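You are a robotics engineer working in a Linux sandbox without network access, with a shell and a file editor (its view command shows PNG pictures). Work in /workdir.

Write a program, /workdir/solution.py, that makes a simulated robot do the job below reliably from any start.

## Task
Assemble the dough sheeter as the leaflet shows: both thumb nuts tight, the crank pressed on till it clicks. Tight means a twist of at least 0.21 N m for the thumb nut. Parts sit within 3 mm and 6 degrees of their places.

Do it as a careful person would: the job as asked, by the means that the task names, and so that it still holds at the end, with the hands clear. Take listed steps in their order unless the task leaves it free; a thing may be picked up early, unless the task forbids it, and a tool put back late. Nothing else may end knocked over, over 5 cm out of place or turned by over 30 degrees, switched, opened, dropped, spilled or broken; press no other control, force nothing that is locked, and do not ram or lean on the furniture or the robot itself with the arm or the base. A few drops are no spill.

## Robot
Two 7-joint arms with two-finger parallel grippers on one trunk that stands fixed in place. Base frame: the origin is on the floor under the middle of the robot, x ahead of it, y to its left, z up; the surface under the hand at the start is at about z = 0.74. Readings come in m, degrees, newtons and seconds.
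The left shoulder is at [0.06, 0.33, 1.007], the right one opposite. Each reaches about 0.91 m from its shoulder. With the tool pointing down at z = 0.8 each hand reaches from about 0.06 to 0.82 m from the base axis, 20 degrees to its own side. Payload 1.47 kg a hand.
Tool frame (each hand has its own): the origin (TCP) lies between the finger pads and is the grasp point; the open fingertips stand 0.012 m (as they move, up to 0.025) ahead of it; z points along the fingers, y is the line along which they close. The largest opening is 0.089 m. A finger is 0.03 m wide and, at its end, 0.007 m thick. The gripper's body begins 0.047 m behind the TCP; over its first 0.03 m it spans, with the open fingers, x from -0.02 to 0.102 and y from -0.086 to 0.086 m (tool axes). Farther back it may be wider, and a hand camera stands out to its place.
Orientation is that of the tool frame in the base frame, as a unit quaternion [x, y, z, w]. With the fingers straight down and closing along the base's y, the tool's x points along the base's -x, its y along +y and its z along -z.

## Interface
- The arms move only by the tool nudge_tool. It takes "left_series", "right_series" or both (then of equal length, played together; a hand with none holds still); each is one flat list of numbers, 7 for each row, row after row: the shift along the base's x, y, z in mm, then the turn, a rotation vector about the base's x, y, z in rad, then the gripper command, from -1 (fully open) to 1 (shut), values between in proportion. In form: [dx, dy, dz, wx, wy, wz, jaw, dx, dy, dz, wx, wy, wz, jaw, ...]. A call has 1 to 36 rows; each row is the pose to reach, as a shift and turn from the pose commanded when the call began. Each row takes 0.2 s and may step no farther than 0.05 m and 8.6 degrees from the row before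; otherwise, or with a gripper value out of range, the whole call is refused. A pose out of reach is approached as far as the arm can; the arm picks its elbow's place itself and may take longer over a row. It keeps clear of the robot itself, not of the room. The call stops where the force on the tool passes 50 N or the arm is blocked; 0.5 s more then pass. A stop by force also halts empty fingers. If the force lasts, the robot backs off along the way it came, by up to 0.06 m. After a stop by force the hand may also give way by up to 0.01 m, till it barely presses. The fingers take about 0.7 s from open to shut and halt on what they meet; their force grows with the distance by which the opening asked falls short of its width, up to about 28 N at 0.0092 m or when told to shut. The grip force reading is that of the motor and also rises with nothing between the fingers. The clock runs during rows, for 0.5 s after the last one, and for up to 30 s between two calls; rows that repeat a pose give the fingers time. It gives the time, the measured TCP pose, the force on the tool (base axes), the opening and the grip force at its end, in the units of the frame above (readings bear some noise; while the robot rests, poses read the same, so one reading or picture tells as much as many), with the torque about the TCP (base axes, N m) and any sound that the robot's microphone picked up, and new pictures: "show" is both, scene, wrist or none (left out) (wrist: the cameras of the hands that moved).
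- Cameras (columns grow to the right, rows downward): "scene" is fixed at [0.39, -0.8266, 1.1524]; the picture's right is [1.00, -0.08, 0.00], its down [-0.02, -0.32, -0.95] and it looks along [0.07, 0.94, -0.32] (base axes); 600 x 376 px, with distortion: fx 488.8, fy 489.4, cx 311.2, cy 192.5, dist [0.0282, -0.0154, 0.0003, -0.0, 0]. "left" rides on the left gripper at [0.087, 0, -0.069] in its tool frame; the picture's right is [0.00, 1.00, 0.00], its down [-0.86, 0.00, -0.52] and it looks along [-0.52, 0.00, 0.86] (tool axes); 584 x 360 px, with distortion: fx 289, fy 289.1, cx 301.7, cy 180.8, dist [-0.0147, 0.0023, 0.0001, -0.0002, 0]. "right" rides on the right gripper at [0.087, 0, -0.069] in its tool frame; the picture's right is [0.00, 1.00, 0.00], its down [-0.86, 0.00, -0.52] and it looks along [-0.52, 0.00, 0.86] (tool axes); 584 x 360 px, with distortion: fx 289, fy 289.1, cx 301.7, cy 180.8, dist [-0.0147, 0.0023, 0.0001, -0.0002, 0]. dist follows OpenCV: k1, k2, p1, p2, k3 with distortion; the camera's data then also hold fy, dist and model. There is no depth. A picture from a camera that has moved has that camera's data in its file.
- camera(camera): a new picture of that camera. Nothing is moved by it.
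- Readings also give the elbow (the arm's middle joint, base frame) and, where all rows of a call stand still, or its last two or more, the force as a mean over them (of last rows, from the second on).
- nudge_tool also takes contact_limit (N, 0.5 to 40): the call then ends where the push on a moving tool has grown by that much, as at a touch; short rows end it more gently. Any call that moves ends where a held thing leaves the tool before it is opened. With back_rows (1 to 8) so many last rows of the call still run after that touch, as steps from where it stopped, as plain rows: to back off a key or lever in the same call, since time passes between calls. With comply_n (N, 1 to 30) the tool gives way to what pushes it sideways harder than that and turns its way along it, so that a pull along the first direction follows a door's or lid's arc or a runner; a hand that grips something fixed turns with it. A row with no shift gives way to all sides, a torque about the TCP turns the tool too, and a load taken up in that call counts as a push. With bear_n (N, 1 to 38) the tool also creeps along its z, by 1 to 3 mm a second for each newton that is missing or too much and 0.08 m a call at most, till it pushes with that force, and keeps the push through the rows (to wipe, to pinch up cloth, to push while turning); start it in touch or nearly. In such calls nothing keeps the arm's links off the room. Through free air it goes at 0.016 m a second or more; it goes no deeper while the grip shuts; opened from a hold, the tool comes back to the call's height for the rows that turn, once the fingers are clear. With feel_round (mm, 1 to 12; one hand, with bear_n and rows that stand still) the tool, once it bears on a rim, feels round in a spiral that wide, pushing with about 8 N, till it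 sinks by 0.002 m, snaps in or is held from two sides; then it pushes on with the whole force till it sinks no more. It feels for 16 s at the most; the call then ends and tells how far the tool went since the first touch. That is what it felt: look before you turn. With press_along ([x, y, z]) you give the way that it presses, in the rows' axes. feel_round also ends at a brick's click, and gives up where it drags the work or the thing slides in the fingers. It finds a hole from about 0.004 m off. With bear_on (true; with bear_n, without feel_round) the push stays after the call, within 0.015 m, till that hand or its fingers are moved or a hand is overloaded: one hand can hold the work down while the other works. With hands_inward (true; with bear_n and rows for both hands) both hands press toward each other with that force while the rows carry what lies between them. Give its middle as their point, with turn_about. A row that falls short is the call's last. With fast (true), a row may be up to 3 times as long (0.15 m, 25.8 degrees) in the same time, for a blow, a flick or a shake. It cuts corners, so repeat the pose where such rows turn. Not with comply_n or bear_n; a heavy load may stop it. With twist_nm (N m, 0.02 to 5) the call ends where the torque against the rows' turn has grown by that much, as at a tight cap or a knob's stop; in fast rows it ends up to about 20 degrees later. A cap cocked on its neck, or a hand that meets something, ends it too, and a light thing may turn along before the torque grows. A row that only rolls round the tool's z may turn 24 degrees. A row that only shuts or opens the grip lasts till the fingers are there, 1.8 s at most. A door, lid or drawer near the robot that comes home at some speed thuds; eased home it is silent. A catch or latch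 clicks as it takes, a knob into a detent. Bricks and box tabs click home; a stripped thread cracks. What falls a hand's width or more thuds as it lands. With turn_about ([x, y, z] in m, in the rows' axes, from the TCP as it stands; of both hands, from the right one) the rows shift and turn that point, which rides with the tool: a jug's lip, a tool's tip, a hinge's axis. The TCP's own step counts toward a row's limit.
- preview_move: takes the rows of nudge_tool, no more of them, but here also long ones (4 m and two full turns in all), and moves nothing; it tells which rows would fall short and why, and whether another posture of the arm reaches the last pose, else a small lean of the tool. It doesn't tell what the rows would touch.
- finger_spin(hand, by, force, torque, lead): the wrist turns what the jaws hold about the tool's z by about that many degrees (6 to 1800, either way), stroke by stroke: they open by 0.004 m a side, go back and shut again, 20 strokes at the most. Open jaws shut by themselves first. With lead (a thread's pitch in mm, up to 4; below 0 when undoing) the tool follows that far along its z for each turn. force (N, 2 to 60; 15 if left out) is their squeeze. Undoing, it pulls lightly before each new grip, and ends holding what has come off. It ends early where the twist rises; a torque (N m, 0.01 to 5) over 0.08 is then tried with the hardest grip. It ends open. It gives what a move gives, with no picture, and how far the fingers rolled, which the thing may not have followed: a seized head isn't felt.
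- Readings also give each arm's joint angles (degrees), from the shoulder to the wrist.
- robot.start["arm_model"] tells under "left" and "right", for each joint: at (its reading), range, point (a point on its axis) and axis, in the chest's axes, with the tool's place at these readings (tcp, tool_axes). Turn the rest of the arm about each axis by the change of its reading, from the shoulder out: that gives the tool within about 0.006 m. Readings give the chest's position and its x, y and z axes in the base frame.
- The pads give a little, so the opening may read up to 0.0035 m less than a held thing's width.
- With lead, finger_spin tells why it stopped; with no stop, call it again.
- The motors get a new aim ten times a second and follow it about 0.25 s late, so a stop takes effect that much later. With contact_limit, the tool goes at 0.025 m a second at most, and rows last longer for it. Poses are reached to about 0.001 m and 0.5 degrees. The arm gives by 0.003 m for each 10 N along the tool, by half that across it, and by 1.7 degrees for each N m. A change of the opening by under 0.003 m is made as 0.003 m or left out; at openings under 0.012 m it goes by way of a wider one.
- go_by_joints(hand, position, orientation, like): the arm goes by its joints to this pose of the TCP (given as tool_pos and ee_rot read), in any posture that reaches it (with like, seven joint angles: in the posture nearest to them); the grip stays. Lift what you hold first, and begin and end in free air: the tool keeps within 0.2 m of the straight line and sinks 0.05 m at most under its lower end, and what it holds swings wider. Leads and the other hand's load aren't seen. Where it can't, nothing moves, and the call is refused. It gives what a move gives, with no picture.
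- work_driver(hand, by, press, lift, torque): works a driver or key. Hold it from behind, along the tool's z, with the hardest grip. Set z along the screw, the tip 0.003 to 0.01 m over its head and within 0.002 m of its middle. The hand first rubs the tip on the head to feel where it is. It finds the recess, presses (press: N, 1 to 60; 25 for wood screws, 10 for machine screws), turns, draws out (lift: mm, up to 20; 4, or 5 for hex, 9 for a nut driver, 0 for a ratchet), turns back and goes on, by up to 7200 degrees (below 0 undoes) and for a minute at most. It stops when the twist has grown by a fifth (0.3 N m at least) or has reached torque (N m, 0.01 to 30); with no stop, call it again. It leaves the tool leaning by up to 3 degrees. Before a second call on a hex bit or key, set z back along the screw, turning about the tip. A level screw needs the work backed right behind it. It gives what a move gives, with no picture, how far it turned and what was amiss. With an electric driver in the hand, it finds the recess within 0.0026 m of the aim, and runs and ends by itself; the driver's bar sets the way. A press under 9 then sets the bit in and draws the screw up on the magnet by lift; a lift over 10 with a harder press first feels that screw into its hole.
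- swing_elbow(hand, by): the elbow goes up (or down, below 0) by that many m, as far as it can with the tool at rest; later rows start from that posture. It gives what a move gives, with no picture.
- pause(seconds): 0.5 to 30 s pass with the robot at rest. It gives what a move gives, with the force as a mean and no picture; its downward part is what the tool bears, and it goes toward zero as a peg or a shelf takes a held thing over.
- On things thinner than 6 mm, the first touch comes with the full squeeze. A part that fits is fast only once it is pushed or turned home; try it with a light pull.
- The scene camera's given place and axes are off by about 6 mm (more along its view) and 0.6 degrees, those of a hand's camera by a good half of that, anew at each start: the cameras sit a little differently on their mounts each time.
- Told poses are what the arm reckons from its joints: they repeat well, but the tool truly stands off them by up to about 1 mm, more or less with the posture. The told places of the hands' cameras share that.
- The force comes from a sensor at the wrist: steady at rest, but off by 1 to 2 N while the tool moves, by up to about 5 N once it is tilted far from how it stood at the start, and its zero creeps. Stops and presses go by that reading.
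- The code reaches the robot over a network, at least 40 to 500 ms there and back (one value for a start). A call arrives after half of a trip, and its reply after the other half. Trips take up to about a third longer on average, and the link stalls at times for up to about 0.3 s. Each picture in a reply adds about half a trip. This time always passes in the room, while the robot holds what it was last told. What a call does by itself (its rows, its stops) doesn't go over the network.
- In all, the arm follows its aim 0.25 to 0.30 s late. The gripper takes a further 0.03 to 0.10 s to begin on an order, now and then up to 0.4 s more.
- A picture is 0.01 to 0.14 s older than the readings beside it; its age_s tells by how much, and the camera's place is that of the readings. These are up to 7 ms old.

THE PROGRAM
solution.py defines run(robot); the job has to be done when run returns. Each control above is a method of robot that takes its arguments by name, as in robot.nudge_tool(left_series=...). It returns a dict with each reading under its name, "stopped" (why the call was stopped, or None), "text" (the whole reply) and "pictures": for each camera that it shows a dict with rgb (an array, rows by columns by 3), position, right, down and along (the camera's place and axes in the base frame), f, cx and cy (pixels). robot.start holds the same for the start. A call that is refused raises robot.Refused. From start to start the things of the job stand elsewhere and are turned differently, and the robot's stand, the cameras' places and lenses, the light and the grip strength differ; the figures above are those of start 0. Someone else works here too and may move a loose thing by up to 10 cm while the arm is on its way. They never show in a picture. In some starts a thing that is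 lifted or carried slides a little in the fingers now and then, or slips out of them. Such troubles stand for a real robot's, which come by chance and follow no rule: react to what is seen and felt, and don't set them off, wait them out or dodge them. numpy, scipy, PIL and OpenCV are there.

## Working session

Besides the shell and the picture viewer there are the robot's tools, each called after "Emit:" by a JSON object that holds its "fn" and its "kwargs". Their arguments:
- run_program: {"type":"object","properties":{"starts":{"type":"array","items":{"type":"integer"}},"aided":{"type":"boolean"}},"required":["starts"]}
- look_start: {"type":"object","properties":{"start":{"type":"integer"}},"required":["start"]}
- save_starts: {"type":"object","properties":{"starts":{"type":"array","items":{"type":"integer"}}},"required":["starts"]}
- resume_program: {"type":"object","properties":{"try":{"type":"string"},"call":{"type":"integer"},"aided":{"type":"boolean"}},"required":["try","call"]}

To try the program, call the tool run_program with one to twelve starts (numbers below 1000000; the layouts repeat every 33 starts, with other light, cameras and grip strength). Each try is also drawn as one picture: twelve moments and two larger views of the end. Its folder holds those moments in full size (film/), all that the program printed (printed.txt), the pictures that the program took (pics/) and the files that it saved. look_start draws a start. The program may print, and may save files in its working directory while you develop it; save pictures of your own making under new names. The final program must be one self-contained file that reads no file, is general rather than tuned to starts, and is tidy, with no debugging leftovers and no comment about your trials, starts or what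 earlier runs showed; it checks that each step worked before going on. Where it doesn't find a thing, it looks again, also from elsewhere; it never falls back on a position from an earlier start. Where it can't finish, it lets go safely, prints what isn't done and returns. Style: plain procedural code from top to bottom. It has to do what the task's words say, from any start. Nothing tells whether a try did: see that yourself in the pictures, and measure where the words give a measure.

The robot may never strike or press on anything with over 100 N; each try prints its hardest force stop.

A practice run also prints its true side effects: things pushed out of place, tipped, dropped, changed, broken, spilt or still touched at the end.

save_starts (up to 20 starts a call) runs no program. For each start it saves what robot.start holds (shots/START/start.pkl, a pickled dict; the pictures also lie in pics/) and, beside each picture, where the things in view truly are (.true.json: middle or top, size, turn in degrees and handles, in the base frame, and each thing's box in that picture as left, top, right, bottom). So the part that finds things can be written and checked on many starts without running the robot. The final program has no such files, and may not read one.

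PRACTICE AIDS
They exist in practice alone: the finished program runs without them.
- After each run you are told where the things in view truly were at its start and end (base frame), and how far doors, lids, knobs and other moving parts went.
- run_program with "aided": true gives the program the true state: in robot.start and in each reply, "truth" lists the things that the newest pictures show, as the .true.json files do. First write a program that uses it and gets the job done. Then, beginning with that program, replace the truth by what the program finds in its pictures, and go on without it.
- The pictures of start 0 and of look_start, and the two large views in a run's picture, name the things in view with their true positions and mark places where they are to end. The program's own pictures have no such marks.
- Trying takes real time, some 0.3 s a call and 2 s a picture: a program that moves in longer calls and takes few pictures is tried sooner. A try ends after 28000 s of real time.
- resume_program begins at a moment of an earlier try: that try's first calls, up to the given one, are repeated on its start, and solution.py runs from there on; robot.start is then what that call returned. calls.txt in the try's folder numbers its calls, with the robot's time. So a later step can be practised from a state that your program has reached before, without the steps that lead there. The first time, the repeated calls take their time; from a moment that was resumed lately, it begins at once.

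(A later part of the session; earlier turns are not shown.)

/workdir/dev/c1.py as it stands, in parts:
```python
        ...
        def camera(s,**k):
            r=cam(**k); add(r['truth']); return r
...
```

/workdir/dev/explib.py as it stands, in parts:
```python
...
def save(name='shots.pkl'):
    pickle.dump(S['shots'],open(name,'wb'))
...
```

```bash
cd /workdir/dev; cat room.py find.py
```

```text
from fit import *

# ----------------------------------------------------------------------------------------------------------------
# The room: what stands where, how high it is, and the way over it
# ----------------------------------------------------------------------------------------------------------------

TABLE, MAP_CORNER, MAP_SIZE = 740.0, np.array([-100, -850]), np.array([1400, 1700])
WALL_Y = 620.0
things = []


def board_level():
    return world["frame"][2, 3] if "frame" in world else TABLE + BOARD_THICK


def wall():
    """The y of the wall at the table's left end."""
    return world["frame"][1, 3] + WALL_Y if "frame" in world else 550


def pose_of(thing):
    return world["frame"] @ thing["seat"] if thing["state"] == "mounted" else thing["pose"]


def bodies(*left_out):
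    """Shapes and poses of all that is known to stand in the room."""
    known = [(SHAPES["column"], pose((*arm["points"][0, :2], TABLE))) for arm in arms.values()]
    known += [(SHAPES[name], world[key]) for name, key in (("board", "frame"), ("frame", "frame"),
                                                          ("leaflet", "leaflet")) if key in world]
    return known + [(SHAPES[thing["name"]], pose_of(thing)) for thing in things
                    if thing["state"] != "held" and not any(thing is other for other in left_out)]


def relief(known):
    """Maps of the heights in the room, one cell for each mm, with all things made wider by so many mm."""
    heights = np.full(MAP_SIZE, board_level() - BOARD_THICK, np.float32)
    for shape, T in known:
        for piece, planes in zip(shape["pieces"], np.split(shape["planes"], shape["starts"][1:])):
            corners = apply(T, piece)[:, :2] - MAP_CORNER
            low, high = (np.clip(v, 0, MAP_SIZE).astype(int) for v in (corners.min(axis=0), corners.max(axis=0) + 2))
            x, y = (np.arange(low[k], high[k]) + MAP_CORNER[k] - T[k, 3] for k in (0, 1))
            normals = planes[:, :3] @ T[:3, :3].T
            upward = np.where(abs(normals[:, 2]) < 1e-5, 1e-5, normals[:, 2])
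            z = T[2, 3] - (planes[:, 3] + x[:, None, None] * normals[:, 0] + y[:, None] * normals[:, 1]) / upward
            top, bottom = z[..., upward > 0].min(axis=2), z[..., upward < 0].max(axis=2)
            cells = heights[low[0]:high[0], low[1]:high[1]]
            cells[:] = np.where(bottom <= top, np.maximum(cells, top), cells)
    maps = {0: heights}
    for width, before in ((1, 0), (3, 1), (6, 3)):
        maps[width] = cv2.dilate(maps[before], cv2.getStructuringElement(cv2.MORPH_ELLIPSE,
                                                                        (2 * (width - before) + 1,) * 2))
    maps[18] = cv2.dilate(maps[6], np.ones((23, 23)))
    return maps


def height_at(heights, points):
    i, j = (np.clip(points[..., k] - (MAP_CORNER[k] - 0.5), 0, MAP_SIZE[k] - 1).astype(np.int32) for k in (0, 1))
    return heights.ravel()[i * MAP_SIZE[1] + j]


def headroom(heights, poses, points):
    """For each pose: the least height of the points, which ride with it, over the map."""
    poses, least = np.asarray(poses, np.float32).reshape(-1, 4, 4), [np.zeros(0)]
    for first in range(0, len(poses), 100):
        placed = apply_each(poses[first:first + 100], points.astype(np.float32))
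        least.append((placed[..., 2] - height_at(heights, placed)).min(axis=1))
    return np.concatenate(least)


@functools.cache
def hand_cloud(openings):
    """Points on the hand as its fingers go between two openings: a few corners, the fingers, and the body."""
    corners = np.vstack([*finger_pieces(openings[0])[0::4], *finger_pieces(openings[1])[3::4], *BODY_PIECES[:3]])
    return corners, np.vstack([finger_points(opening) for opening in openings]), BODY_POINTS


def lifts_needed(maps, tools, openings, most):
    """How far the hand must be raised from each pose to clear the room by a small, a fair and a wide margin."""
    corners, fingers, body = hand_cloud(tuple(round(opening) for opening in openings))
    lifts, free = np.full((len(tools), 3), np.inf), np.flatnonzero(headroom(maps[1], tools, corners) > 1.2 - most)
    for k, (finger_gap, body_gap) in enumerate(((1, 3), (3, 6), (6, 18))):
        need = np.maximum(1.2 - headroom(maps[finger_gap], tools[free], fingers),
                          min(body_gap, 8) - headroom(maps[body_gap], tools[free], body))
        free, need = free[need <= most], need[need <= most]
        lifts[free, k] = np.maximum(need, 0)
    return lifts


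def reach(hand, tools):
    """Joint angles and ease for tool poses; no ease near the wall or far over on the other hand's side."""
    tools = np.asarray(tools).reshape(-1, 4, 4)
    y, (joints, ease) = apply_each(tools, HAND_OUTLINE)[..., 1], postures(hand, tools)
    return joints, np.where((y.max(axis=1) < wall() - 30) & ((y * SIDES[hand]).min(axis=1) > -330), ease, -90)


def safe_heights():
    """The map for moves in free air, which leaves room for loose things wherever they may have been put."""
    return np.maximum(relief(bodies())[18], board_level() + 55)


def hand_points(hand):
    arm = arms[hand]
    points = [finger_points(round(arm["opening"])), finger_points(round(max(arm["asked"], arm["opening"]))),
              BODY_POINTS]
    if arm["held"]:
        points.append(apply(arm["in hand"], SHAPES[arm["held"]["name"]]["edges"][:, 0]))
    return np.vstack(points)


def eased(values, slope):
    """The least values that are no lower than these and change by no more than the slope from one to the next."""
    index = np.arange(len(values))
    return (values - slope * abs(index[:, None] - index)).max(axis=1)


def way_over(hand, to):
    """Poses that lead up, over all that is in the way, and down to a pose."""
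    start = arms[hand]["aim"]
    across = np.array(route(hand, start, to))
    across[1:-1, 1, 3] -= eased(apply_each(across, HAND_OUTLINE)[..., 1].max(axis=1) - (wall() - 30), 12)[1:-1].clip(0)
    z = across[:, 2, 3] + np.maximum(0, 12 - headroom(safe_heights(), across, hand_points(hand)))
    z = np.max([z, np.r_[z[1:], z[-1]], np.r_[z[0], z[:-1]]], axis=0)
    z = np.minimum(np.maximum.accumulate(z), np.maximum.accumulate(z[::-1])[::-1])
    across[:, 2, 3] = eased(z, 30)
    rise = line(start, across[0]) * bool(across[0, 2, 3] > start[2, 3] + 1)
    fall = line(across[-1], to) * bool(across[-1, 2, 3] > to[2, 3] + 1)
    return rise, list(across), fall


def falls_short(hand, path):
    path = [path[k] for k in np.unique(np.linspace(0, len(path) - 1, 30).astype(int))]
    swept = np.cumsum([apart(a, b)[1] for a, b in zip([arms[hand]["aim"]] + path, path)])
    rows = rows_for(hand, path[:np.count_nonzero(swept < 170)])
    return "fall short" in world["robot"].preview_move(**{hand + "_series": rows})["text"]


def straighten(hand):
    """Brings the arm back to its elbow-up posture, with the hand upright and high above where it is."""
    arm = arms[hand]
    outward = arm["tool"][:2, 3] - arm["points"][0, :2]
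    place = arm["points"][0, :2] + unit(outward) * np.clip(np.linalg.norm(outward), 300, 480)
    place[1] = min(place[1], wall() - 280)
    move(hand, shifted(arm["aim"], Z * max(0, 1080 - arm["aim"][2, 3])))
    move(hand, shifted(arm["aim"], Y * min(0, wall() - 280 - arm["aim"][1, 3])))
    to = pose((*place, 1100), rot(Z, np.degrees(np.arctan2(outward[1], outward[0])) + 180) @ DOWN)
    try:
        note(world["robot"].go_by_joints(hand=hand, position=list(to[:3, 3] / 1000),
                                         orientation=list(Rotation.from_matrix(to[:3, :3]).as_quat()),
                                         like=list(postures(hand, to)[0][0])))
    except world["robot"].Refused:
        pass
    arm["aim"] = arm["tool"]


def raise_elbow(hand):
    """Swings the elbow back over the line from shoulder to wrist, where it has drifted to one side."""
    arm = arms[hand]
    outward = arm["tool"][:3, 3] - 245 * arm["tool"][:3, 2] - arm["points"][0]
    if abs(unit(np.cross(outward, Z)) @ (arm["elbow"] - arm["points"][0])) > 70:
        try:
            note(world["robot"].swing_elbow(hand=hand, by=0.15))
        except world["robot"].Refused:
            pass


def travel(hand, to, rest=1):
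    """Takes the hand, and what it holds, through free air to a pose. Tells whether it got there."""
    arm = arms[hand]
    raise_elbow(hand)
    for attempt in range(2):
        rise, across, fall = way_over(hand, to)
        joints, ease = postures(hand, arm["aim"])
        contorted = ease[0] > 0 and abs(joints[0] - arm["joints"])[[1, 3, 5]].max() > 45
        if attempt == 0 and (contorted or falls_short(hand, rise + across + fall)):
            straighten(hand)
            continue
        reply = play(hand, rise + across + [across[-1]] * (1 if fall else rest))
        if fall and not reply["stopped"] and apart(arm["aim"], arm["tool"])[0] < 8:
            reply = play(hand, fall + [to] * rest, contact_limit=8)
        distance, angle = apart(to, arm["tool"])
        arm["aim"] = twisted(arm["aim"], twist_between(arm["aim"], arm["tool"]) * (1 if distance > 3 else 0.25))
        if reply["stopped"]:
            return False
        if distance < 3 and angle < 1.5:
            return True
        if distance < 8 and angle < 4:
            return not move(hand, to, rest=1)["stopped"]
    return False


def park(hand):
    to = pose((330, min(480 * SIDES[hand], wall() - 190), 1090), rot(Z, 180) @ DOWN)
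    return apart(to, arms[hand]["tool"])[0] < 20 or travel(hand, to, rest=0)


def take_turn(hand):
    """Gets the other hand out of this one's way."""
    park(HANDS[hand == "left"])
    world["turn"] = hand


def core_of(thing):
    """Some points inside a thing, by which to tell whether it is in sight."""
    corners = SHAPES[thing["name"]]["corners"]
    return apply(pose_of(thing), 0.6 * corners[::1 + len(corners) // 24] + 0.4 * middle_of(thing["name"]))


def look_at(hand, target, distance, pitch, earlier=(), thing=None):
    """A picture of a point, from where the hand gets to easily and at an angle to the earlier views; or None."""
    arm = arms[hand]
    choices = np.array([(turn, pitch + tip, distance + extra) for turn in range(0, 360, 15)
                        for tip in (-30, -15, 0, 15) for extra in (0, 40, 90)])
    tools = np.array([looking_at(target, *choice) for choice in choices])
    joints, ease = reach(hand, tools)
    eyes = (tools @ CAMERA)[:, :3, 3]
    cost = (abs(joints[:, 6] - arm["joints"][6]) / 150 + abs(choices[:, 1] - pitch) / 20
            + (choices[:, 2] - distance) / 40 + np.maximum(0, 30 - ease) / 15)
    for view in earlier:
        angle = np.degrees(np.arccos(np.clip(unit(eyes - target) @ unit(view["eye"][:3, 3] - target), -1, 1)))
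        cost += np.maximum(0, 48 - angle) / 6
    usable = np.flatnonzero(ease > 10)
    usable = usable[headroom(safe_heights(), tools[usable], np.vstack([finger_points(89), BODY_POINTS])) > 12]
    if thing:
        core, known = core_of(thing), bodies(thing)
        cost[usable] += [8 * hidden(eyes[k], core, known).mean() for k in usable]
    arm["asked"] = arm["asked"] if arm["held"] else OPEN
    for k in usable[np.argsort(cost[usable])][:3]:
        if travel(hand, tools[k], rest=2):
            return look(hand)
    return None
from plan import *

# ----------------------------------------------------------------------------------------------------------------
# Looking round
# ----------------------------------------------------------------------------------------------------------------

KIT = ["white roller", "steel roller", "top bridge", "crank handle", "flour duster"] + 2 * [
    "bottom bearing", "middle bearing", "top bearing", "feed plate", "thumb nut"]
# Points to look at on a hand's own side of the frame (x, y), for a first look round and for a wider one.
ROUNDS = ([(60, 200), (60, 400), (-110, 380), (-110, 170)],
          [(-150, 20), (160, 60), (170, 300), (60, 520), (-140, 520), (-30, 280), (0, 60)])


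def centre_of(thing):
    return apply(pose_of(thing), middle_of(thing["name"]))


def loose(name=None):
    return [thing for thing in things if thing["state"] == "loose" and name in (None, thing["name"])]


def missing():
    names = list(KIT)
    for thing in things:
        names.remove(thing["name"])
    return names


def nearer_hand(point):
    return min(HANDS, key=lambda hand: np.linalg.norm(point - arms[hand]["points"][0]))


def best_find(name, views, middle, reach, heights):
    scenes = [scene(view, [body for body in bodies() if body[0]["name"] != name]) for view in views]
    finds = [search(name, seed, showing(scenes, seed)) for seed in seeds(name, scenes, middle, reach, heights)[:3]]
    return max((found for found in finds if found["share"] > 0.33), key=lambda found: found["merit"], default=None)


def find_leaflet(views):
    found = best_find("leaflet", views, apply(world["frame"], (330, 0, 0)), (150, 350), (40, 100))
    if found:
        world["leaflet"] = found["pose"]


def find_frame():
    """Looks at the table from high up, from further places if need be, till the frame shows."""
    views = []
    for x, y, pitch in ((430, 230, 15), (400, 200, 35), (330, 260, 0)):
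        for hand in HANDS[::-1]:
            target = np.array((x, y * SIDES[hand], 1230)) + 500 * rot(Y, pitch) @ -Z * (-1, 1, 1)
            if travel(hand, looking_at(target, 180, -pitch, 500), rest=2):
                views.append(look(hand))
        found = best_find("frame", views, (550, 0), (350, 450), (30,)) if views else None
        if found:
            world["frame"] = found["pose"] @ pose(turn=rot(Z, 180 * (found["pose"][0, 0] < 0)))
            find_leaflet(views)
            return True
    return False


def circle_frame(hand, distance, pitches):
    take_turn(hand)
    views = []
    for pitch in pitches:
        views += filter(None, [look_at(hand, apply(world["frame"], 50 * Z), distance, pitch, views)])
    return views


def calibration_views(hand):
    """Looks at the frame from three sides, and learns from that how the hand's camera sits."""
    for attempt in range(3):
        arms[hand]["mount"] = np.eye(4)
        views = circle_frame(hand, 260 + 25 * attempt, (10, 40, 40))
        sightings = [refind("frame", world["frame"], [scene(view, [])], (10, 10, 8, 0.5, 0.5, 2), (5, 5, 5, 2, 2, 2))[0]
                     for view in views]
        if len(views) > 1:
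            frame, slip = calibrate(hand, views, sightings)
            if slip < 0.8:
                return views, frame
    return views, world["frame"]


def look_round(hand, spots, pitch=15):
    take_turn(hand)
    return list(filter(None, (look_at(hand, apply(world["frame"], (x, y * SIDES[hand], 0)), 330, pitch)
                              for x, y in spots)))


def survey():
    """Finds the frame, the leaflet and the parts."""
    if not find_frame():
        return False
    views, frames = [], []
    for hand in HANDS[::-1]:
        near, world["frame"] = calibration_views(hand)
        views, frames = views + near + look_round(hand, ROUNDS[0]), frames + [world["frame"]]
    world["frame"] = twisted(frames[0], twist_between(*frames) / 2)
    find_leaflet(views)
    find(views, missing(), apply(world["frame"], (-10, 0, 0)), (230, 520))
    return True


def in_full_sight(view, thing):
    pixels = project(view, apply(thing["pose"], SHAPES[thing["name"]]["corners"]))[0]
    return (in_picture(view, pixels).all() and not view["covered"][tuple(pixels.astype(int).T[::-1])].any()
            and hidden(view["eye"][:3, 3], core_of(thing), bodies(thing)).mean() < 0.2)


def drop_stale(views, *left_out):
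    """Forgets the loose things that the views show to be gone from their places."""
    scenes = [scene(view, bodies(*loose())) for view in views]
    for thing in loose():
        verdicts = [judge(thing["name"], thing["pose"][None], [seen], 0) for seen in scenes if in_full_sight(seen, thing)]
        shares = [earned[0] / possible[0] for earned, possible in verdicts if possible[0] > 60]
        if shares and max(shares) < 0.03 and not any(thing is other for other in left_out):
            lose(thing)


def lose(thing):
    things[:] = [other for other in things if other is not thing]
    world["last seen", thing["name"]] = centre_of(thing)


def hunt(name):
    """Looks for a part that isn't where it was last known to be: near there first, then all over the table."""
    last = world.pop(("last seen", name), None)
    if last is not None:
        hand, views = nearer_hand(last), []
        take_turn(hand)
        for _ in range(2):
            views += filter(None, [look_at(hand, np.r_[last[:2], board_level()], 330, 25, views)])
        drop_stale(views)
        find(views, missing(), last, (240, 240))
    for spots, pitch in ((ROUNDS[0], 15), (None, 45), (ROUNDS[1], 15), (ROUNDS[0] + ROUNDS[1], 40)):
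        for hand in sorted(HANDS, key=lambda hand: hand != world["turn"]):
            if name in missing() and spots:
                views = look_round(hand, spots, pitch)
                drop_stale(views)
                find(views, missing(), apply(world["frame"], (20, 290 * SIDES[hand], 0)), (260, 370))
            elif name in missing():
                views = circle_frame(hand, 280, (15, pitch, pitch))
                find(views, missing(), world["frame"][:3, 3], (130, 150), (12, 35, 60, 85, 110, 135))
    return name not in missing()


def inspect(thing):
    """Takes a close look at a loose thing, and tells whether it was there."""
    name, centre, views = thing["name"], centre_of(thing), []
    hand, distance = nearer_hand(centre), 190 if SHAPES[name]["radius"] < 50 else 250
    seed = apply(thing["pose"], SHAPES[name]["pieces"][-1].mean(axis=0)) if name == "crank handle" else centre
    take_turn(hand)
    for count in (2, 1):
        for _ in range(count):
            views += filter(None, [look_at(hand, centre, distance, 30, views, thing)])
        if not views:
            return True
        scenes = [scene(view, bodies(thing)) for view in views]
        found = search(name, seed, scenes, True)
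        T, share = refind(name, thing["pose"], scenes, (3, 3, 3, 5, 5, 5), (2, 2, 2, 4, 4, 4))
        if judge(name, T[None], scenes)[0][0] > 1.1 * found["merit"]:
            found.update(pose=T, share=share)
        if found["share"] > 0.38:
            break
    there = found["share"] > 0.3
    if there:
        thing.update(found)
    else:
        lose(thing)
    drop_stale(views, thing)
    find(views, missing(), centre, (160, 160))
    return there


def frame_in(view):
    """The frame's pose as a view shows it. Where the board has slid, that is taken note of."""
    known, arm = [body for body in bodies() if body[0]["name"] != "frame"], arms[view["hand"]]
    if arm["held"]:
        known.append((SHAPES[arm["held"]["name"]], view["tool"] @ arm["in hand"]))
    narrow = (1.2, 1.2, 1, 0.15, 0.15, 0.3)
    if len(seen_edges(view, SHAPES["frame"], world["frame"], known)) < 250:
        return fit(SHAPES["frame"], world["frame"], [view], (3, 2, 1.5, 1.5), spread(narrow[:3], narrow[3:]), known)[0]
    T, share = refind("frame", world["frame"], [scene(view, known)], (6, 10, 0, 0, 0, 1.2), narrow)
    if share < 0.33:
        return world["frame"]
    slide = twist_between(world["frame"], T) * (1, 1, 0, 0, 0, 1)
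    world["frame"] = twisted(world["frame"], slide * (0.15 if np.linalg.norm(slide[:2]) < 2 else 1))
    return T


def see_in_hand(view):
    """Corrects where the held part sits between the fingers; tells whether it showed."""
    arm = arms[view["hand"]]
    T, share = refind(arm["held"]["name"], view["tool"] @ arm["in hand"], [scene(view, bodies(), 0.7)],
                      (6, 0, 8, 0, 13, 0), (1.2, 0.5, 1.5, 0.7, 3, 0.7), view["tool"][:3, :3])
    if share > 0.24:
        arm["in hand"] = inverse(view["tool"]) @ T
    return share > 0.24


def see_in_seat(hand, thing, seat):
    """Where a part that was let go at a seat now is, in the frame's axes; None if it doesn't show there."""
    name, views, seen, before = thing["name"], [], None, thing["pose"]
    wide = {"crank handle": (2, 6, 2, 2, 40, 2)}.get(name, (3, 3, 14, 6, 6, 5))
    narrow = {"crank handle": (0.7, 2, 0.7, 1, 10, 1)}.get(name, (1, 1, 2, 1.5, 1.5, 1.5))
    take_turn(hand)
    for _ in range(3):
        thing["pose"] = world["frame"] @ seat
        view = look_at(hand, centre_of(thing), 180 if SHAPES[name]["radius"] < 50 else 240, 45, views, thing)
        if view:
            shown = frame_in(view)
            view["eye"] = world["frame"] @ inverse(shown) @ view["eye"]
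            views.append(view)
            scenes = [scene(view, bodies(thing), 0.7) for view in views]
            T, share = refind(name, world["frame"] @ seat, scenes, wide, narrow)
            seen = inverse(world["frame"]) @ T if share > 0.26 else None
            if share > 0.36 and sits(name, seen, seat):
                break
    thing["pose"] = before if seen is None else world["frame"] @ seen
    return seen


def sits(name, T, seat):
    """Whether a part at pose T (frame's axes) is in a seat; a nut may be anywhere on its stud's thread."""
    if T is None:
        return False
    off = T[:3, 3] - seat[:3, 3]
    if name == "thumb nut":
        off[2] = T[2, 3] - np.clip(T[2, 3], NUT_DOWN, NUT_ON_STUD + 1)
    axes = [Y] if name == "crank handle" else [ROUND[name]] if name in ROUND else [X, Z]
    return np.linalg.norm(off) < 2.6 and all((T[:3, :3] @ axis) @ axis > np.cos(np.radians(5)) for axis in axes)
```

```bash
cd /workdir/runs; grep -n "hardest press" 018_*/log.txt | awk -F: '!s[$1]++' | cut -c1-260; echo; awk '$1>=486 && $1<=500' 018_start70/log.txt | cut -c1-300; sed -n '488,497p' 018_start70/calls.txt | cut -c1-150; echo; awk '$1>=148 && $1<=160' 018_start73/log.txt | cut -c1-260
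```

```text
018_start70/log.txt:36: 108  215   >>  the right forearm leant on something, up to 49 N | hardest press of base, trunk or arm so far: 41 N | stops so far: 1 | stopped in row 7 (right hand): the arm was blocked (forearm on something outside); the commanded pose

 491  908   search thumb nut<-137.0 126.7 8.3|-0 0 134>s0.61 True err[-0.1 0.3 0.9]t0
 491  908   refind thumb nut (488, 491) [-0.0 0.6 0.4 1.5 -0.4 0.5] 0.54 err[-0.1 0.4 0.9]t0
 491  908  =inspect True
 491  908  plan thumb nut<-137.0 126.7 8.3|-0 0 134>s0.61 <20.5 85.0 146.2|0 0 0> -> (right c0.0 grip(w27 c0.0 tip[-0.0 0.0 -5.6] z[0.0 0.0 -1.0]) tool<-137.0 126.7 27.5|167 68 0> spot=None)
 491  908  pick_up: right thumb nut<-137.0 126.7 8.3|-0 0 134>s0.61 <-137.0 126.7 8.3|0 -0 -136> grip(w27 c0.0 tip[-0.0 0.0 -5.6] z[0.0 0.0 -1.0])
 493  921   >>  the left forearm leant on something, up to 24 N | hardest press of base, trunk or arm so far: 41 N | stops so far: 2 | stopped in row 13 (left hand): the arm was blocked (forearm on something outside); the commanded pose is now the measured one left at [-177.1 335.1 279.2] F [0.3 0.8
 493  921   travel left <-195.0 430.1 337.0|180 -0 0> -> False
 497  930   refind thumb nut (497) [0.3 -0.5 -0.0 0.1 -0.2 -0.1] 0.54 err[0.2 -0.2 0.8]t0
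 500  935   jaws right 0 -> 28.10 F [-0.2 0.0 0.0]
488 903.8 s preview_move
489 908.3 s nudge_tool
490 908.5 s camera
491 917.0 s preview_move
492 921.0 s nudge_tool
493 921.3 s preview_move
494 927.0 s nudge_tool
495 929.8 s nudge_tool
496 930.0 s camera
497 931.4 s nudge_tool

 149  293   jaws right 0 -> 34.00 F [0.3 -0.7 2.1]
 150  294  =pick_up True
 150  294  set_down: right <-140.0 60.0 9.0|-0 -0 -90>
 154  300   straighten right -> None
 155  303   travel right <-153.4 60.0 59.9|166 0 69> -> False
 158  306   >>  heard: thud right at [-179.2 41.2 168.5] F [2.4 -0.1 0.8] w 42.00
 158  306   jaws right 42.00 -> 42.00 F [2.4 -0.1 0.8]
 160  308  =set_down None
 160  308  inspect: bottom bearing<-170.8 39.0 145.1|-22 -1 -70>s0.00
```

```bash
cd /workdir/runs; awk '$1>=191 && $1<=232' 018_start72/log.txt | cut -c1-170 | head -50; echo; awk '$1>=431 && $1<=454' 018_start72/log.txt | cut -c1-170
```

```text
 191  368   search middle bearing<-110.3 263.6 20.0|145 106 -0>s0.52 True err[-0.2 0.1 0.3]t0
 191  368   refind middle bearing (188, 191) [-0.0 0.7 0.5 -0.2 0.3 0.5] 0.50 err[-0.3 0.1 0.3]t0
 191  368  =inspect True
 191  368  plan middle bearing<-110.3 263.6 20.0|145 106 -0>s0.52 <0.0 -85.0 78.0|0 0 0> -> (left c4.6 grip(w23 c0.4 tip[-7.9 0.0 -4.7] z[-0.5 0.0 -0.9]) tool<-108.9 268.
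 191  368  pick_up: left middle bearing<-110.3 263.6 20.0|145 106 -0>s0.52 <-110.3 263.6 20.0|-0 0 73> grip(w23 c0.4 tip[-7.9 0.0 -4.7] z[-0.5 0.0 -0.9])
 195  379   refind middle bearing (195) [-0.3 0.1 0.1 -0.1 0.1 -0.3] 0.60 err[-0.6 0.2 0.4]t0
 198  384   jaws left 0 -> 22.70 F [-0.3 -0.6 0.1]
 199  385  =pick_up True
 199  385  put_in: left <0.0 -85.0 78.0|0 0 0>
 199  385   choose_goal left <0.0 -85.0 78.0|0 0 0> -> (<-0.0 -85.0 78.0|0 0 0>, 0.24)
 203  391   refind middle bearing (203) [0.7 0.3 0.1 0.1 0.0 0.1] 0.59 err[0.1 0.5 0.7]t0
 203  391   refind frame (203) [0.2 0.6 0.6 0.0 -0.2 -0.0] 0.52 
 205  394   refind middle bearing (205) [-0.5 0.0 -0.9 0.1 -8.1 -0.0] 0.62 err[0.3 0.3 -0.3]t0
 205  394   refind frame (205) [0.2 0.5 0.8 0.1 -0.3 -0.1] 0.52 
 205  394   choose_goal left <0.0 -85.0 78.0|0 0 0> -> (<-0.0 -85.0 78.0|0 0 0>, 0.69)
 209  399   refind middle bearing (209) [-0.1 0.0 0.0 0.1 0.1 -0.1] 0.61 err[-0.3 0.3 -0.7]t8
 209  399   refind frame (209) [0.3 0.4 0.6 0.1 -0.2 -0.0] 0.51 
 211  402   refind middle bearing (211) [0.2 0.0 -0.0 -0.0 -0.0 -0.0] 0.62 err[-0.0 0.3 0.1]t8
 211  402   refind frame (211) [-0.1 0.4 0.8 0.0 -0.1 -0.0] 0.47 
 211  402   line_up left <0.0 -85.0 78.0|0 0 0> -> (<6.8 -85.0 95.4|170 -0 -59>, 0.69)
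 213  406   >>  head pan, tilt: [6.4, 60.0] | stopped in row 6 (left hand): TOUCH; the commanded pose now lies on the row's line, as far along as the tool got left at [7.
 213  406   feel_round: left [0.0 -0.0 1.0]
 214  410    >>  the left tool went since the first touch: [0.0014, 0.0004, -0.0107] | head pan, tilt: [6.4, 60.0] | stopped in row 2 (left hand): it sank and bears again
 214  410   =feel_round None
 216  412   choose_goal left <0.0 -85.0 78.0|0 0 0> -> (<0.0 -85.0 78.0|0 0 0>, 0.75)
 219  414   refind middle bearing (219) [-0.1 0.0 -0.0 0.0 -0.0 -0.1] 0.62 err[0.7 0.1 -0.2]t8
 219  414   refind frame (219) [0.4 0.3 0.8 0.1 -0.2 0.0] 0.51 
 221  417   refind middle bearing (221) [-0.0 0.0 -0.0 -0.0 0.0 -0.1] 0.61 err[0.2 0.1 -0.6]t8
 221  417   refind frame (221) [0.3 0.3 1.1 0.1 -0.1 0.2] 0.47 
 221  417   line_up left <0.0 -85.0 78.0|0 0 0> -> (<7.3 -85.2 95.5|170 0 -58>, 0.75)
 223  421   >>  head pan, tilt: [6.4, 60.0] | stopped in row 5 (left hand): TOUCH; the commanded pose now lies on the row's line, as far along as the tool got left at [7.
 223  421   feel_round: left [0.0 -0.0 1.0]
 224  431    >>  the left tool went since the first touch: [-0.001, 0.0004, -0.0046] | head pan, tilt: [6.4, 60.0] | stopped in row 2 (left hand): it sank and bears again
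 224  431   =feel_round None
 227  434   >>  head pan, tilt: [6.4, 60.0] | stopped in row 3 (left hand): TOUCH; the commanded pose now lies on the row's line, as far along as the tool got left at [8.
 230  438   >>  head pan, tilt: [6.4, 60.0] | stopped in row 3 (left hand): TOUCH; the commanded pose now lies on the row's line, as far along as the tool got left at [8.

 431  728   search middle bearing<-108.4 265.3 19.9|-0 0 -108>s0.61 True err[0.5 0.5 0.2]t0
 431  728   refind middle bearing (428, 431) [0.8 0.5 -3.1 0.1 -0.2 0.9] 0.59 err[0.5 0.5 0.2]t0
 431  728  =inspect True
 431  728  plan middle bearing<-108.4 265.3 19.9|-0 0 -108>s0.61 <0.0 -85.0 78.0|0 0 0> -> (left c4.9 grip(w23 c0.4 tip[-7.9 0.0 4.7] z[-0.5 0.0 0.9]) tool<-107.0 269.7 3
 431  728  pick_up: left middle bearing<-108.4 265.3 19.9|-0 0 -108>s0.61 <-108.4 265.3 19.9|-145 -106 0> grip(w23 c0.4 tip[-7.9 0.0 4.7] z[-0.5 0.0 0.9])
 435  739   refind middle bearing (435) [-0.4 0.2 0.2 -0.1 0.1 -0.1] 0.60 err[0.1 0.6 0.4]t0
 438  745   jaws left 0 -> 23.00 F [0.4 -0.8 0.2]
 439  746  =pick_up True
 439  746  put_in: left <0.0 -85.0 78.0|0 0 0>
 439  746   choose_goal left <0.0 -85.0 78.0|0 0 0> -> (<0.0 -85.0 78.0|180 -0 -0>, 10.94)
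 443  752   refind middle bearing (443) [0.6 0.3 -0.1 0.2 -0.2 0.1] 0.58 err[0.8 0.2 0.1]t0
 443  752   refind frame (443) [-0.5 -0.0 0.7 -0.0 -0.2 0.1] 0.54 
 445  755   refind middle bearing (445) [0.4 0.0 0.2 -0.1 0.5 -0.0] 0.58 err[1.3 0.8 0.8]t0
 445  755   refind frame (445) [-0.6 0.2 1.0 -0.0 -0.3 -0.0] 0.53 
 445  755   line_up left <0.0 -85.0 78.0|0 0 0> -> (<2.6 -85.1 95.6|174 -0 -46>, 10.94)
 447  762  =put_in True
 447  762  release: left
 448  764   jaws left 31.00 -> 30.20 F [0.9 0.0 0.8]
 450  766  =release None
 450  766  make_fast: middle bearing<-0.1 -84.8 90.4|180 -0 0>s0.00 <0.0 -85.0 78.0|0 0 0>
 454  773   refind frame (454) [-0.5 -0.0 0.3 0.0 -0.1 -0.1] 0.50 
 454  773   refind middle bearing (454) [-0.4 -1.3 0.1 -0.3 0.1 0.3] 0.62 err[0.9 -0.7 0.3]t0
 454  773   see_in_seat left middle bearing<-0.4 -86.3 78.1|-0 0 0>s0.00 <0.0 -85.0 78.0|0 0 0> -> <-0.4 -86.3 78.1|-0 0 0>
 454  773  =make_fast True
 454  773 =install True
 454  773 install: middle bearing <0.0 85.0 78.0|0 0 0>
 454  773  inspect: middle bearing<-51.4 414.7 19.2|-180 -13 -0>s0.54
```

```bash
cd /workdir/runs; awk '$1>=100 && $1<=112' 018_start70/log.txt | cut -c1-420; ls 018_start70/film; python3 -c "
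from PIL import Image
import glob
ims=[]
for s in (69,70,71,72,73):
    f=sorted(glob.glob(f'018_start{s}/film/*'))
    ims.append([Image.open(f[k]).convert('RGB').resize((480,300)) for k in (0,2,4)])
W=Image.new('RGB',(1440,1500))
for r,row in enumerate(ims):
    for c,i in enumerate(row): W.paste(i,(c*480,r*300))
W.save('/workdir/tmp/l.png')"
```

```text
 101  202   jaws right 0 -> 34.00 F [0.0 0.1 -0.3]
 102  204  =pick_up True
 102  204  set_down: right <-140.0 250.0 9.0|0 -0 -120>
 106  212   refind bottom bearing (106) [0.1 -0.1 0.2 0.1 0.0 -0.3] 0.72 err[0.1 -0.9 -0.0]t0
 108  215   >>  the right forearm leant on something, up to 49 N | hardest press of base, trunk or arm so far: 41 N | stops so far: 1 | stopped in row 7 (right hand): the arm was blocked (forearm on something outside); the commanded pose is now the measured one right at [-111.1 241.3 43.9] F [-0.5 -0.1 -0.8] w 34.00
 109  216   jaws right 42.00 -> 42.30 F [-0.3 -0.3 0.0]
 111  219  =set_down None
 111  219  inspect: bottom bearing<-128.4 251.8 25.5|2 -0 -121>s0.00
00_0s.png
01_40s.png
02_79s.png
03_158s.png
04_227s.png
05_322s.png
06_461s.png
07_635s.png
08_828s.png
09_1090s.png
10_1331s.png
11_1525s.png
```

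View /workdir/tmp/l.png

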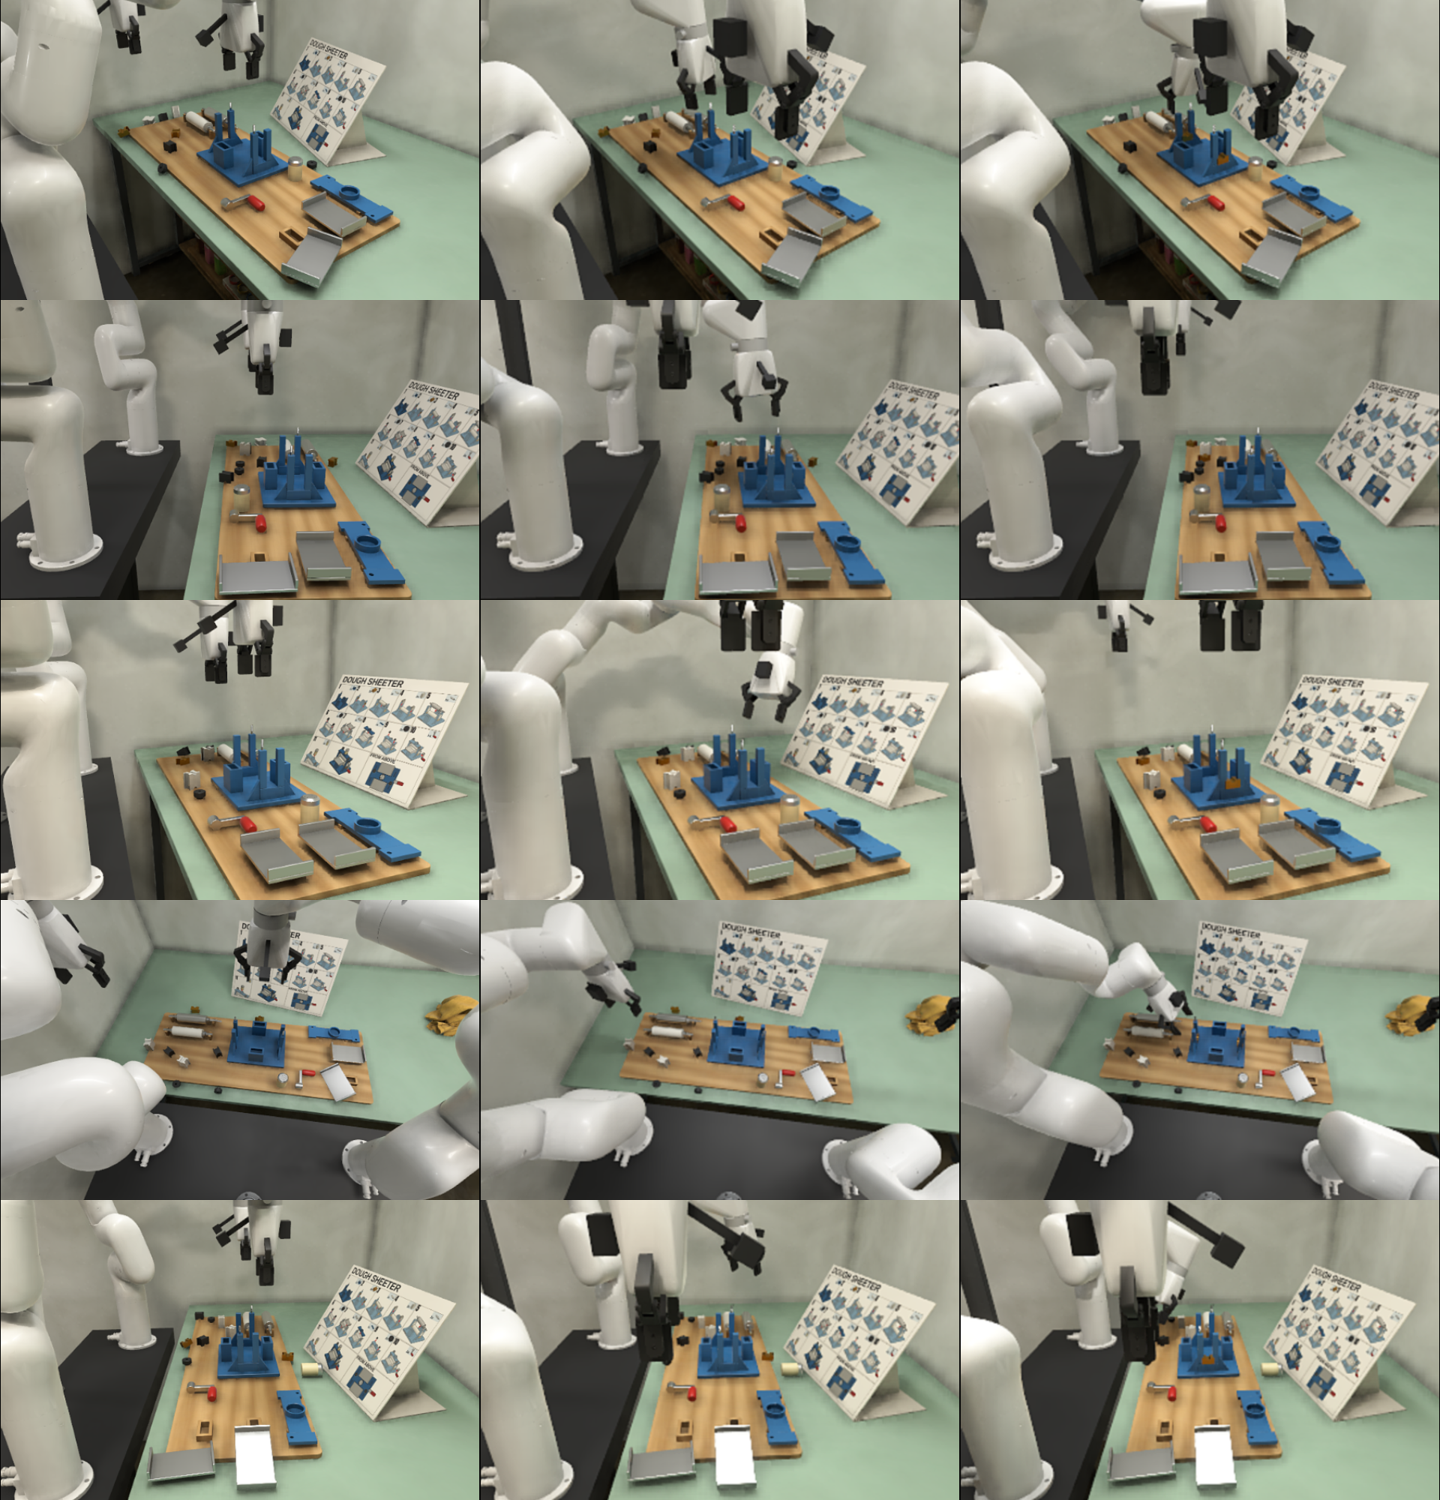

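```bash
cd /workdir; sed -n '104,110p' runs/018_start70/calls.txt; cat > solution.py <<'E'
import numpy as np
from PIL import Image
def run(robot):
    print(robot.start['text'])
    r=robot.camera(camera='scene'); Image.fromarray(r['pictures']['scene']['rgb']).save('probe_scene.png')
    print({k:v for k,v in r['pictures']['scene'].items() if k!='rgb'})
    for h in ('left','right'):
        r=robot.camera(camera=h); Image.fromarray(r['pictures'][h]['rgb']).save(f'probe_{h}.png')
E
cat dev/fit.py | head -70; grep -n "def refind" -A42 dev/see.py
```

```text
104 208.9 s nudge_tool
105 211.6 s nudge_tool
106 211.8 s camera
107 213.2 s nudge_tool
108 215.2 s nudge_tool
109 216.5 s nudge_tool
110 217.4 s nudge_tool
from arm import *

# ----------------------------------------------------------------------------------------------------------------
# Fitting poses to pictures
# ----------------------------------------------------------------------------------------------------------------


def spread(mm, degrees):
    """The weight of a belief in a pose that is good to so many mm and degrees (one figure or one for each axis)."""
    return np.diag(1 / np.r_[np.ones(3) * mm, np.ones(3) * np.radians(degrees)] ** 2)


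def edge_terms(view, shape, T, index, reach):
    points, gain, offset, strength = edge_offsets(view, shape, T, index, reach)
    return points, gain, offset, strength / (1 + (2.5 * offset / reach) ** 2) ** 2


def fit(shape, T, views, reaches, belief, others=()):
    """Moves a shape from pose T till its edges lie on those of the views. Returns the pose and the share that do."""
    start, share = T, 0.0
    for k, reach in enumerate(reaches):
        if k % 2 == 0:
            seen = [(view, index) for view in views if len(index := seen_edges(view, shape, T, others)) > 4]
        if not seen:
            return T, 0.0
        H, b, found = belief.copy(), -belief @ twist_between(start, T), []
        for view, index in seen:
            points, gain, offset, weight = edge_terms(view, shape, T, index, reach)
            J = np.c_[gain, np.cross(points - T[:3, 3], gain)]
            H, b = H + J.T @ (J * weight[:, None]) / reach, b + J.T @ (weight * offset) / reach
            found.append(weight)
        T, share = twisted(T, np.linalg.solve(H, b)), np.concatenate(found).mean()
    return T, share


def calibrate(hand, views, sightings):
    """Finds how the hand's camera really sits on its mount, and the frame's pose, from where each view shows it."""
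    shape, count, start = SHAPES["frame"], len(views), sightings[0]
    mount, frame = np.zeros(6), pose(start[:3, 3], swing(start[:3, 2], Z) @ start[:3, :3])
    slips = np.array([twist_between(view["told"], frame @ inverse(T) @ view["eye"]) for view, T in zip(views, sightings)])
    beliefs = [spread((3, 3, 6), 0.5), spread(20, (0.1, 0.1, 5))] + [spread(0.4, 0.08)] * count
    start = frame
    for reach in (4, 4, 3, 3, 2, 2, 1.5, 1.5):
        H, b = np.zeros((12 + 6 * count,) * 2), np.zeros(12 + 6 * count)
        for k, (belief, value) in enumerate(zip(beliefs, [mount, twist_between(start, frame), *slips])):
            H[6 * k:6 * k + 6, 6 * k:6 * k + 6], b[6 * k:6 * k + 6] = belief, -belief @ value
        for k, view in enumerate(views):
            view["eye"] = twisted(view["told"] @ twisted(np.eye(4), mount), slips[k])
            points, gain, offset, weight = edge_terms(view, shape, frame, seen_edges(view, shape, frame), reach)
            lever, axes = np.cross(points - view["eye"][:3, 3], gain), view["told"][:3, :3]
            J = np.c_[-gain @ axes, -lever @ axes, gain, np.cross(points - frame[:3, 3], gain), -gain, -lever]
            columns = np.r_[:12, 12 + 6 * k:18 + 6 * k]
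            H[np.ix_(columns, columns)] += J.T @ (J * weight[:, None]) / reach ** 2
            b[columns] += J.T @ (weight * offset) / reach ** 2
        step = np.linalg.solve(H, b)
        mount, frame, slips = mount + step[:6], twisted(frame, step[6:12]), slips + step[12:].reshape(count, 6)
    arms[hand]["mount"] = twisted(np.eye(4), mount)
    for view in views:
        view["eye"] = view["told"] @ arms[hand]["mount"]
    return frame, abs(slips * (1, 1, 1, 250, 250, 250)).max()


def looking_at(target, turn, pitch, distance):
    """The tool pose whose camera looks at a point: turned about z from straight ahead, pitched up from straight down."""
    axes = rot(Z, turn) @ rot(Y, 31.2 - pitch) @ DOWN
    return pose(target - axes @ (CAMERA[:3, 3] + distance * CAMERA[:3, 2]), axes)
310:def refind(name, T, scenes, wide, narrow, axes=np.eye(3)):
311-    """Finds a shape again near a pose, and the share of it that the scenes bear out.
312-
313-    wide and narrow tell how far off it may be and how far it likely is, in mm along the axes and degrees round them.
314-    """
315-    turn, shape, known = np.kron(np.eye(2), axes), SHAPES[name], scenes[0]["known"]
316-    scale, belief = np.r_[wide[:3], np.radians(wide[3:])], turn @ spread(narrow[:3], narrow[3:]) @ turn.T
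317-    starts = [T, fit(shape, T, scenes, (12, 10, 8, 6), belief / 4, known)[0]]
318-    for paint in (1.0, 0.25, 0.05):
319-        poses, most = T[None], judge(name, T[None], scenes, 0, paint)[1] + 30
320-        for count, shrink, sharp in ((1200, 1, 0), (500, 0.3, 0), (300, 0.12, 1), (200, 0.05, 1)):
321-            twists = chance.normal(size=(count, 6)) * (chance.random((count, 6)) < 0.55) * scale * shrink @ turn.T
322-            parents = poses[chance.integers(len(poses), size=count)]
323-            poses = np.concatenate([poses, jiggled(parents, middle_of(name), twists)])
324-            poses = poses[np.argsort(doubt(name, T, poses) - judge(name, poses, scenes, sharp, paint)[0] / most)[:10]]
325-        starts.append(poses[0])
326-    fits = [fit(shape, start, scenes, (4, 3, 3, 2, 2, 1.5, 1.5), belief, known) for start in starts]
327-    poses, on_edges = (np.array(column) for column in zip(*fits))
328-    earned, possible = judge(name, poses, scenes, 1, 0.5)
329-    shares = (earned / (possible.max() + 30) + on_edges) / 2
330-    k = (shares - doubt(name, T, poses)).argmax()
331-    return poses[k], shares[k]
```

Emit:
{"fn": "resume_program", "kwargs": {"try": "018_start70", "call": 107}}

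```text
start 70: the program ran to its end; ended at 214 s after 3 calls; force stops 0; side effects: sheeter bush0 is still touched; sheeter frame is still touched; picture: runs/019_start70/film.png
truly, at the start (base frame, m): bottom bearing middle [0.682, 0.16, 0.751], turned -37.0 degrees; bottom bearing middle [0.363, 0.347, 0.761], turned 54.0 degrees; middle bearing middle [0.469, 0.395, 0.751], turned -71.0 degrees; middle bearing middle [0.41, 0.241, 0.772], turned -104.0 degrees; top bearing middle [0.353, 0.001, 0.765], turned 65.0 degrees; top bearing middle [0.457, 0.127, 0.765], turned -16.0 degrees; white roller middle [0.544, 0.21, 0.779], turned 0.0 degrees; steel roller middle [0.614, 0.199, 0.779], turned 0.0 degrees; feed plate middle [0.525, -0.41, 0.772], turned -90.0 degrees; feed plate middle [0.412, -0.458, 0.77], turned 2.0 degrees; top bridge middle [0.618, -0.37, 0.77], turned -90.0 degrees; flour duster middle [0.392, -0.175, 0.78], turned 136.0 degrees; thumb nut middle [0.388, 0.056, 0.76], turned -74.0 degrees; thumb nut middle [0.391, 0.116, 0.76], turned 45.0 degrees; crank handle middle [0.403, -0.255, 0.763], turned 0.0 degrees; sheeter frame middle [0.525, -0.07, 0.825], turned -90.0 degrees
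truly, at the end (base frame, m): bottom bearing middle [0.385, 0.18, 0.784], turned -30.0 degrees; bottom bearing middle [0.363, 0.347, 0.761], turned 54.0 degrees; middle bearing middle [0.41, 0.241, 0.772], turned -104.0 degrees; top bearing middle [0.353, 0.001, 0.765], turned 65.0 degrees; top bearing middle [0.457, 0.127, 0.765], turned -16.0 degrees; white roller middle [0.544, 0.21, 0.779], turned 0.0 degrees; steel roller middle [0.614, 0.199, 0.779], turned 0.0 degrees; feed plate middle [0.525, -0.41, 0.772], turned -90.0 degrees; feed plate middle [0.412, -0.458, 0.77], turned 2.0 degrees; top bridge middle [0.618, -0.37, 0.77], turned -90.0 degrees; flour duster middle [0.392, -0.175, 0.78], turned 136.0 degrees; thumb nut middle [0.388, 0.056, 0.76], turned -74.0 degrees; thumb nut middle [0.391, 0.116, 0.76], turned 45.0 degrees; crank handle middle [0.403, -0.255, 0.763], turned 0.0 degrees; sheeter board middle [0.5, -0.07, 0.76], turned -90.0 degrees; sheeter frame middle [0.525, -0.07, 0.825], turned -90.0 degrees
t: 213.2
left_tool_pos: [0.3302, 0.3598, 1.0898]
left_ee_rot: [1.0, 0.002, 0.002, 0.0]
left_force: [-0.1, 0.2, -0.1]
left_ft_torque: [-0.03, -0.02, 0.0]
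left_grip_width: 0.0257
left_gripper_force: 0.0
left_joint angles: [24.0, -43.5, -19.0, 130.7, -13.0, 91.0, 9.9]
left_elbow: [-0.084, 0.4129, 1.2541]
right_tool_pos: [0.4034, 0.17, 0.8018]
right_ee_rot: [0.223, 0.836, 0.13, -0.484]
right_force: [0.4, -0.5, -0.4]
right_ft_torque: [-0.01, -0.03, -0.03]
right_grip_width: 0.034
right_gripper_force: 27.5
right_joint angles: [14.7, 64.9, 37.3, 70.8, 22.3, 76.3, -120.2]
right_elbow: [0.3261, -0.2271, 1.094]
right joints allow a turn about the tool's z of: [310.0, -80.0]
chest position: [-0.0002, -0.0001, 1.007]
chest axes: [[1.0, 0.0, 0.0], [0.0, 1.0, 0.0], [0.0, 0.0, 1.0]]
{'position': array([ 0.3824, -0.9955,  1.1416]), 'right': array([ 0.9995, -0.0307,  0.    ]), 'down': array([-0.0094, -0.3069, -0.9517]), 'along': array([ 0.0292,  0.9513, -0.307 ]), 'f': 490.9, 'cx': 311.2, 'cy': 192.5, 'fy': 491.4, 'dist': array([ 0.0282, -0.0154,  0.0003, -0.    ,  0.    ]), 'model': 'radial', 'age_s': 0.1}
```

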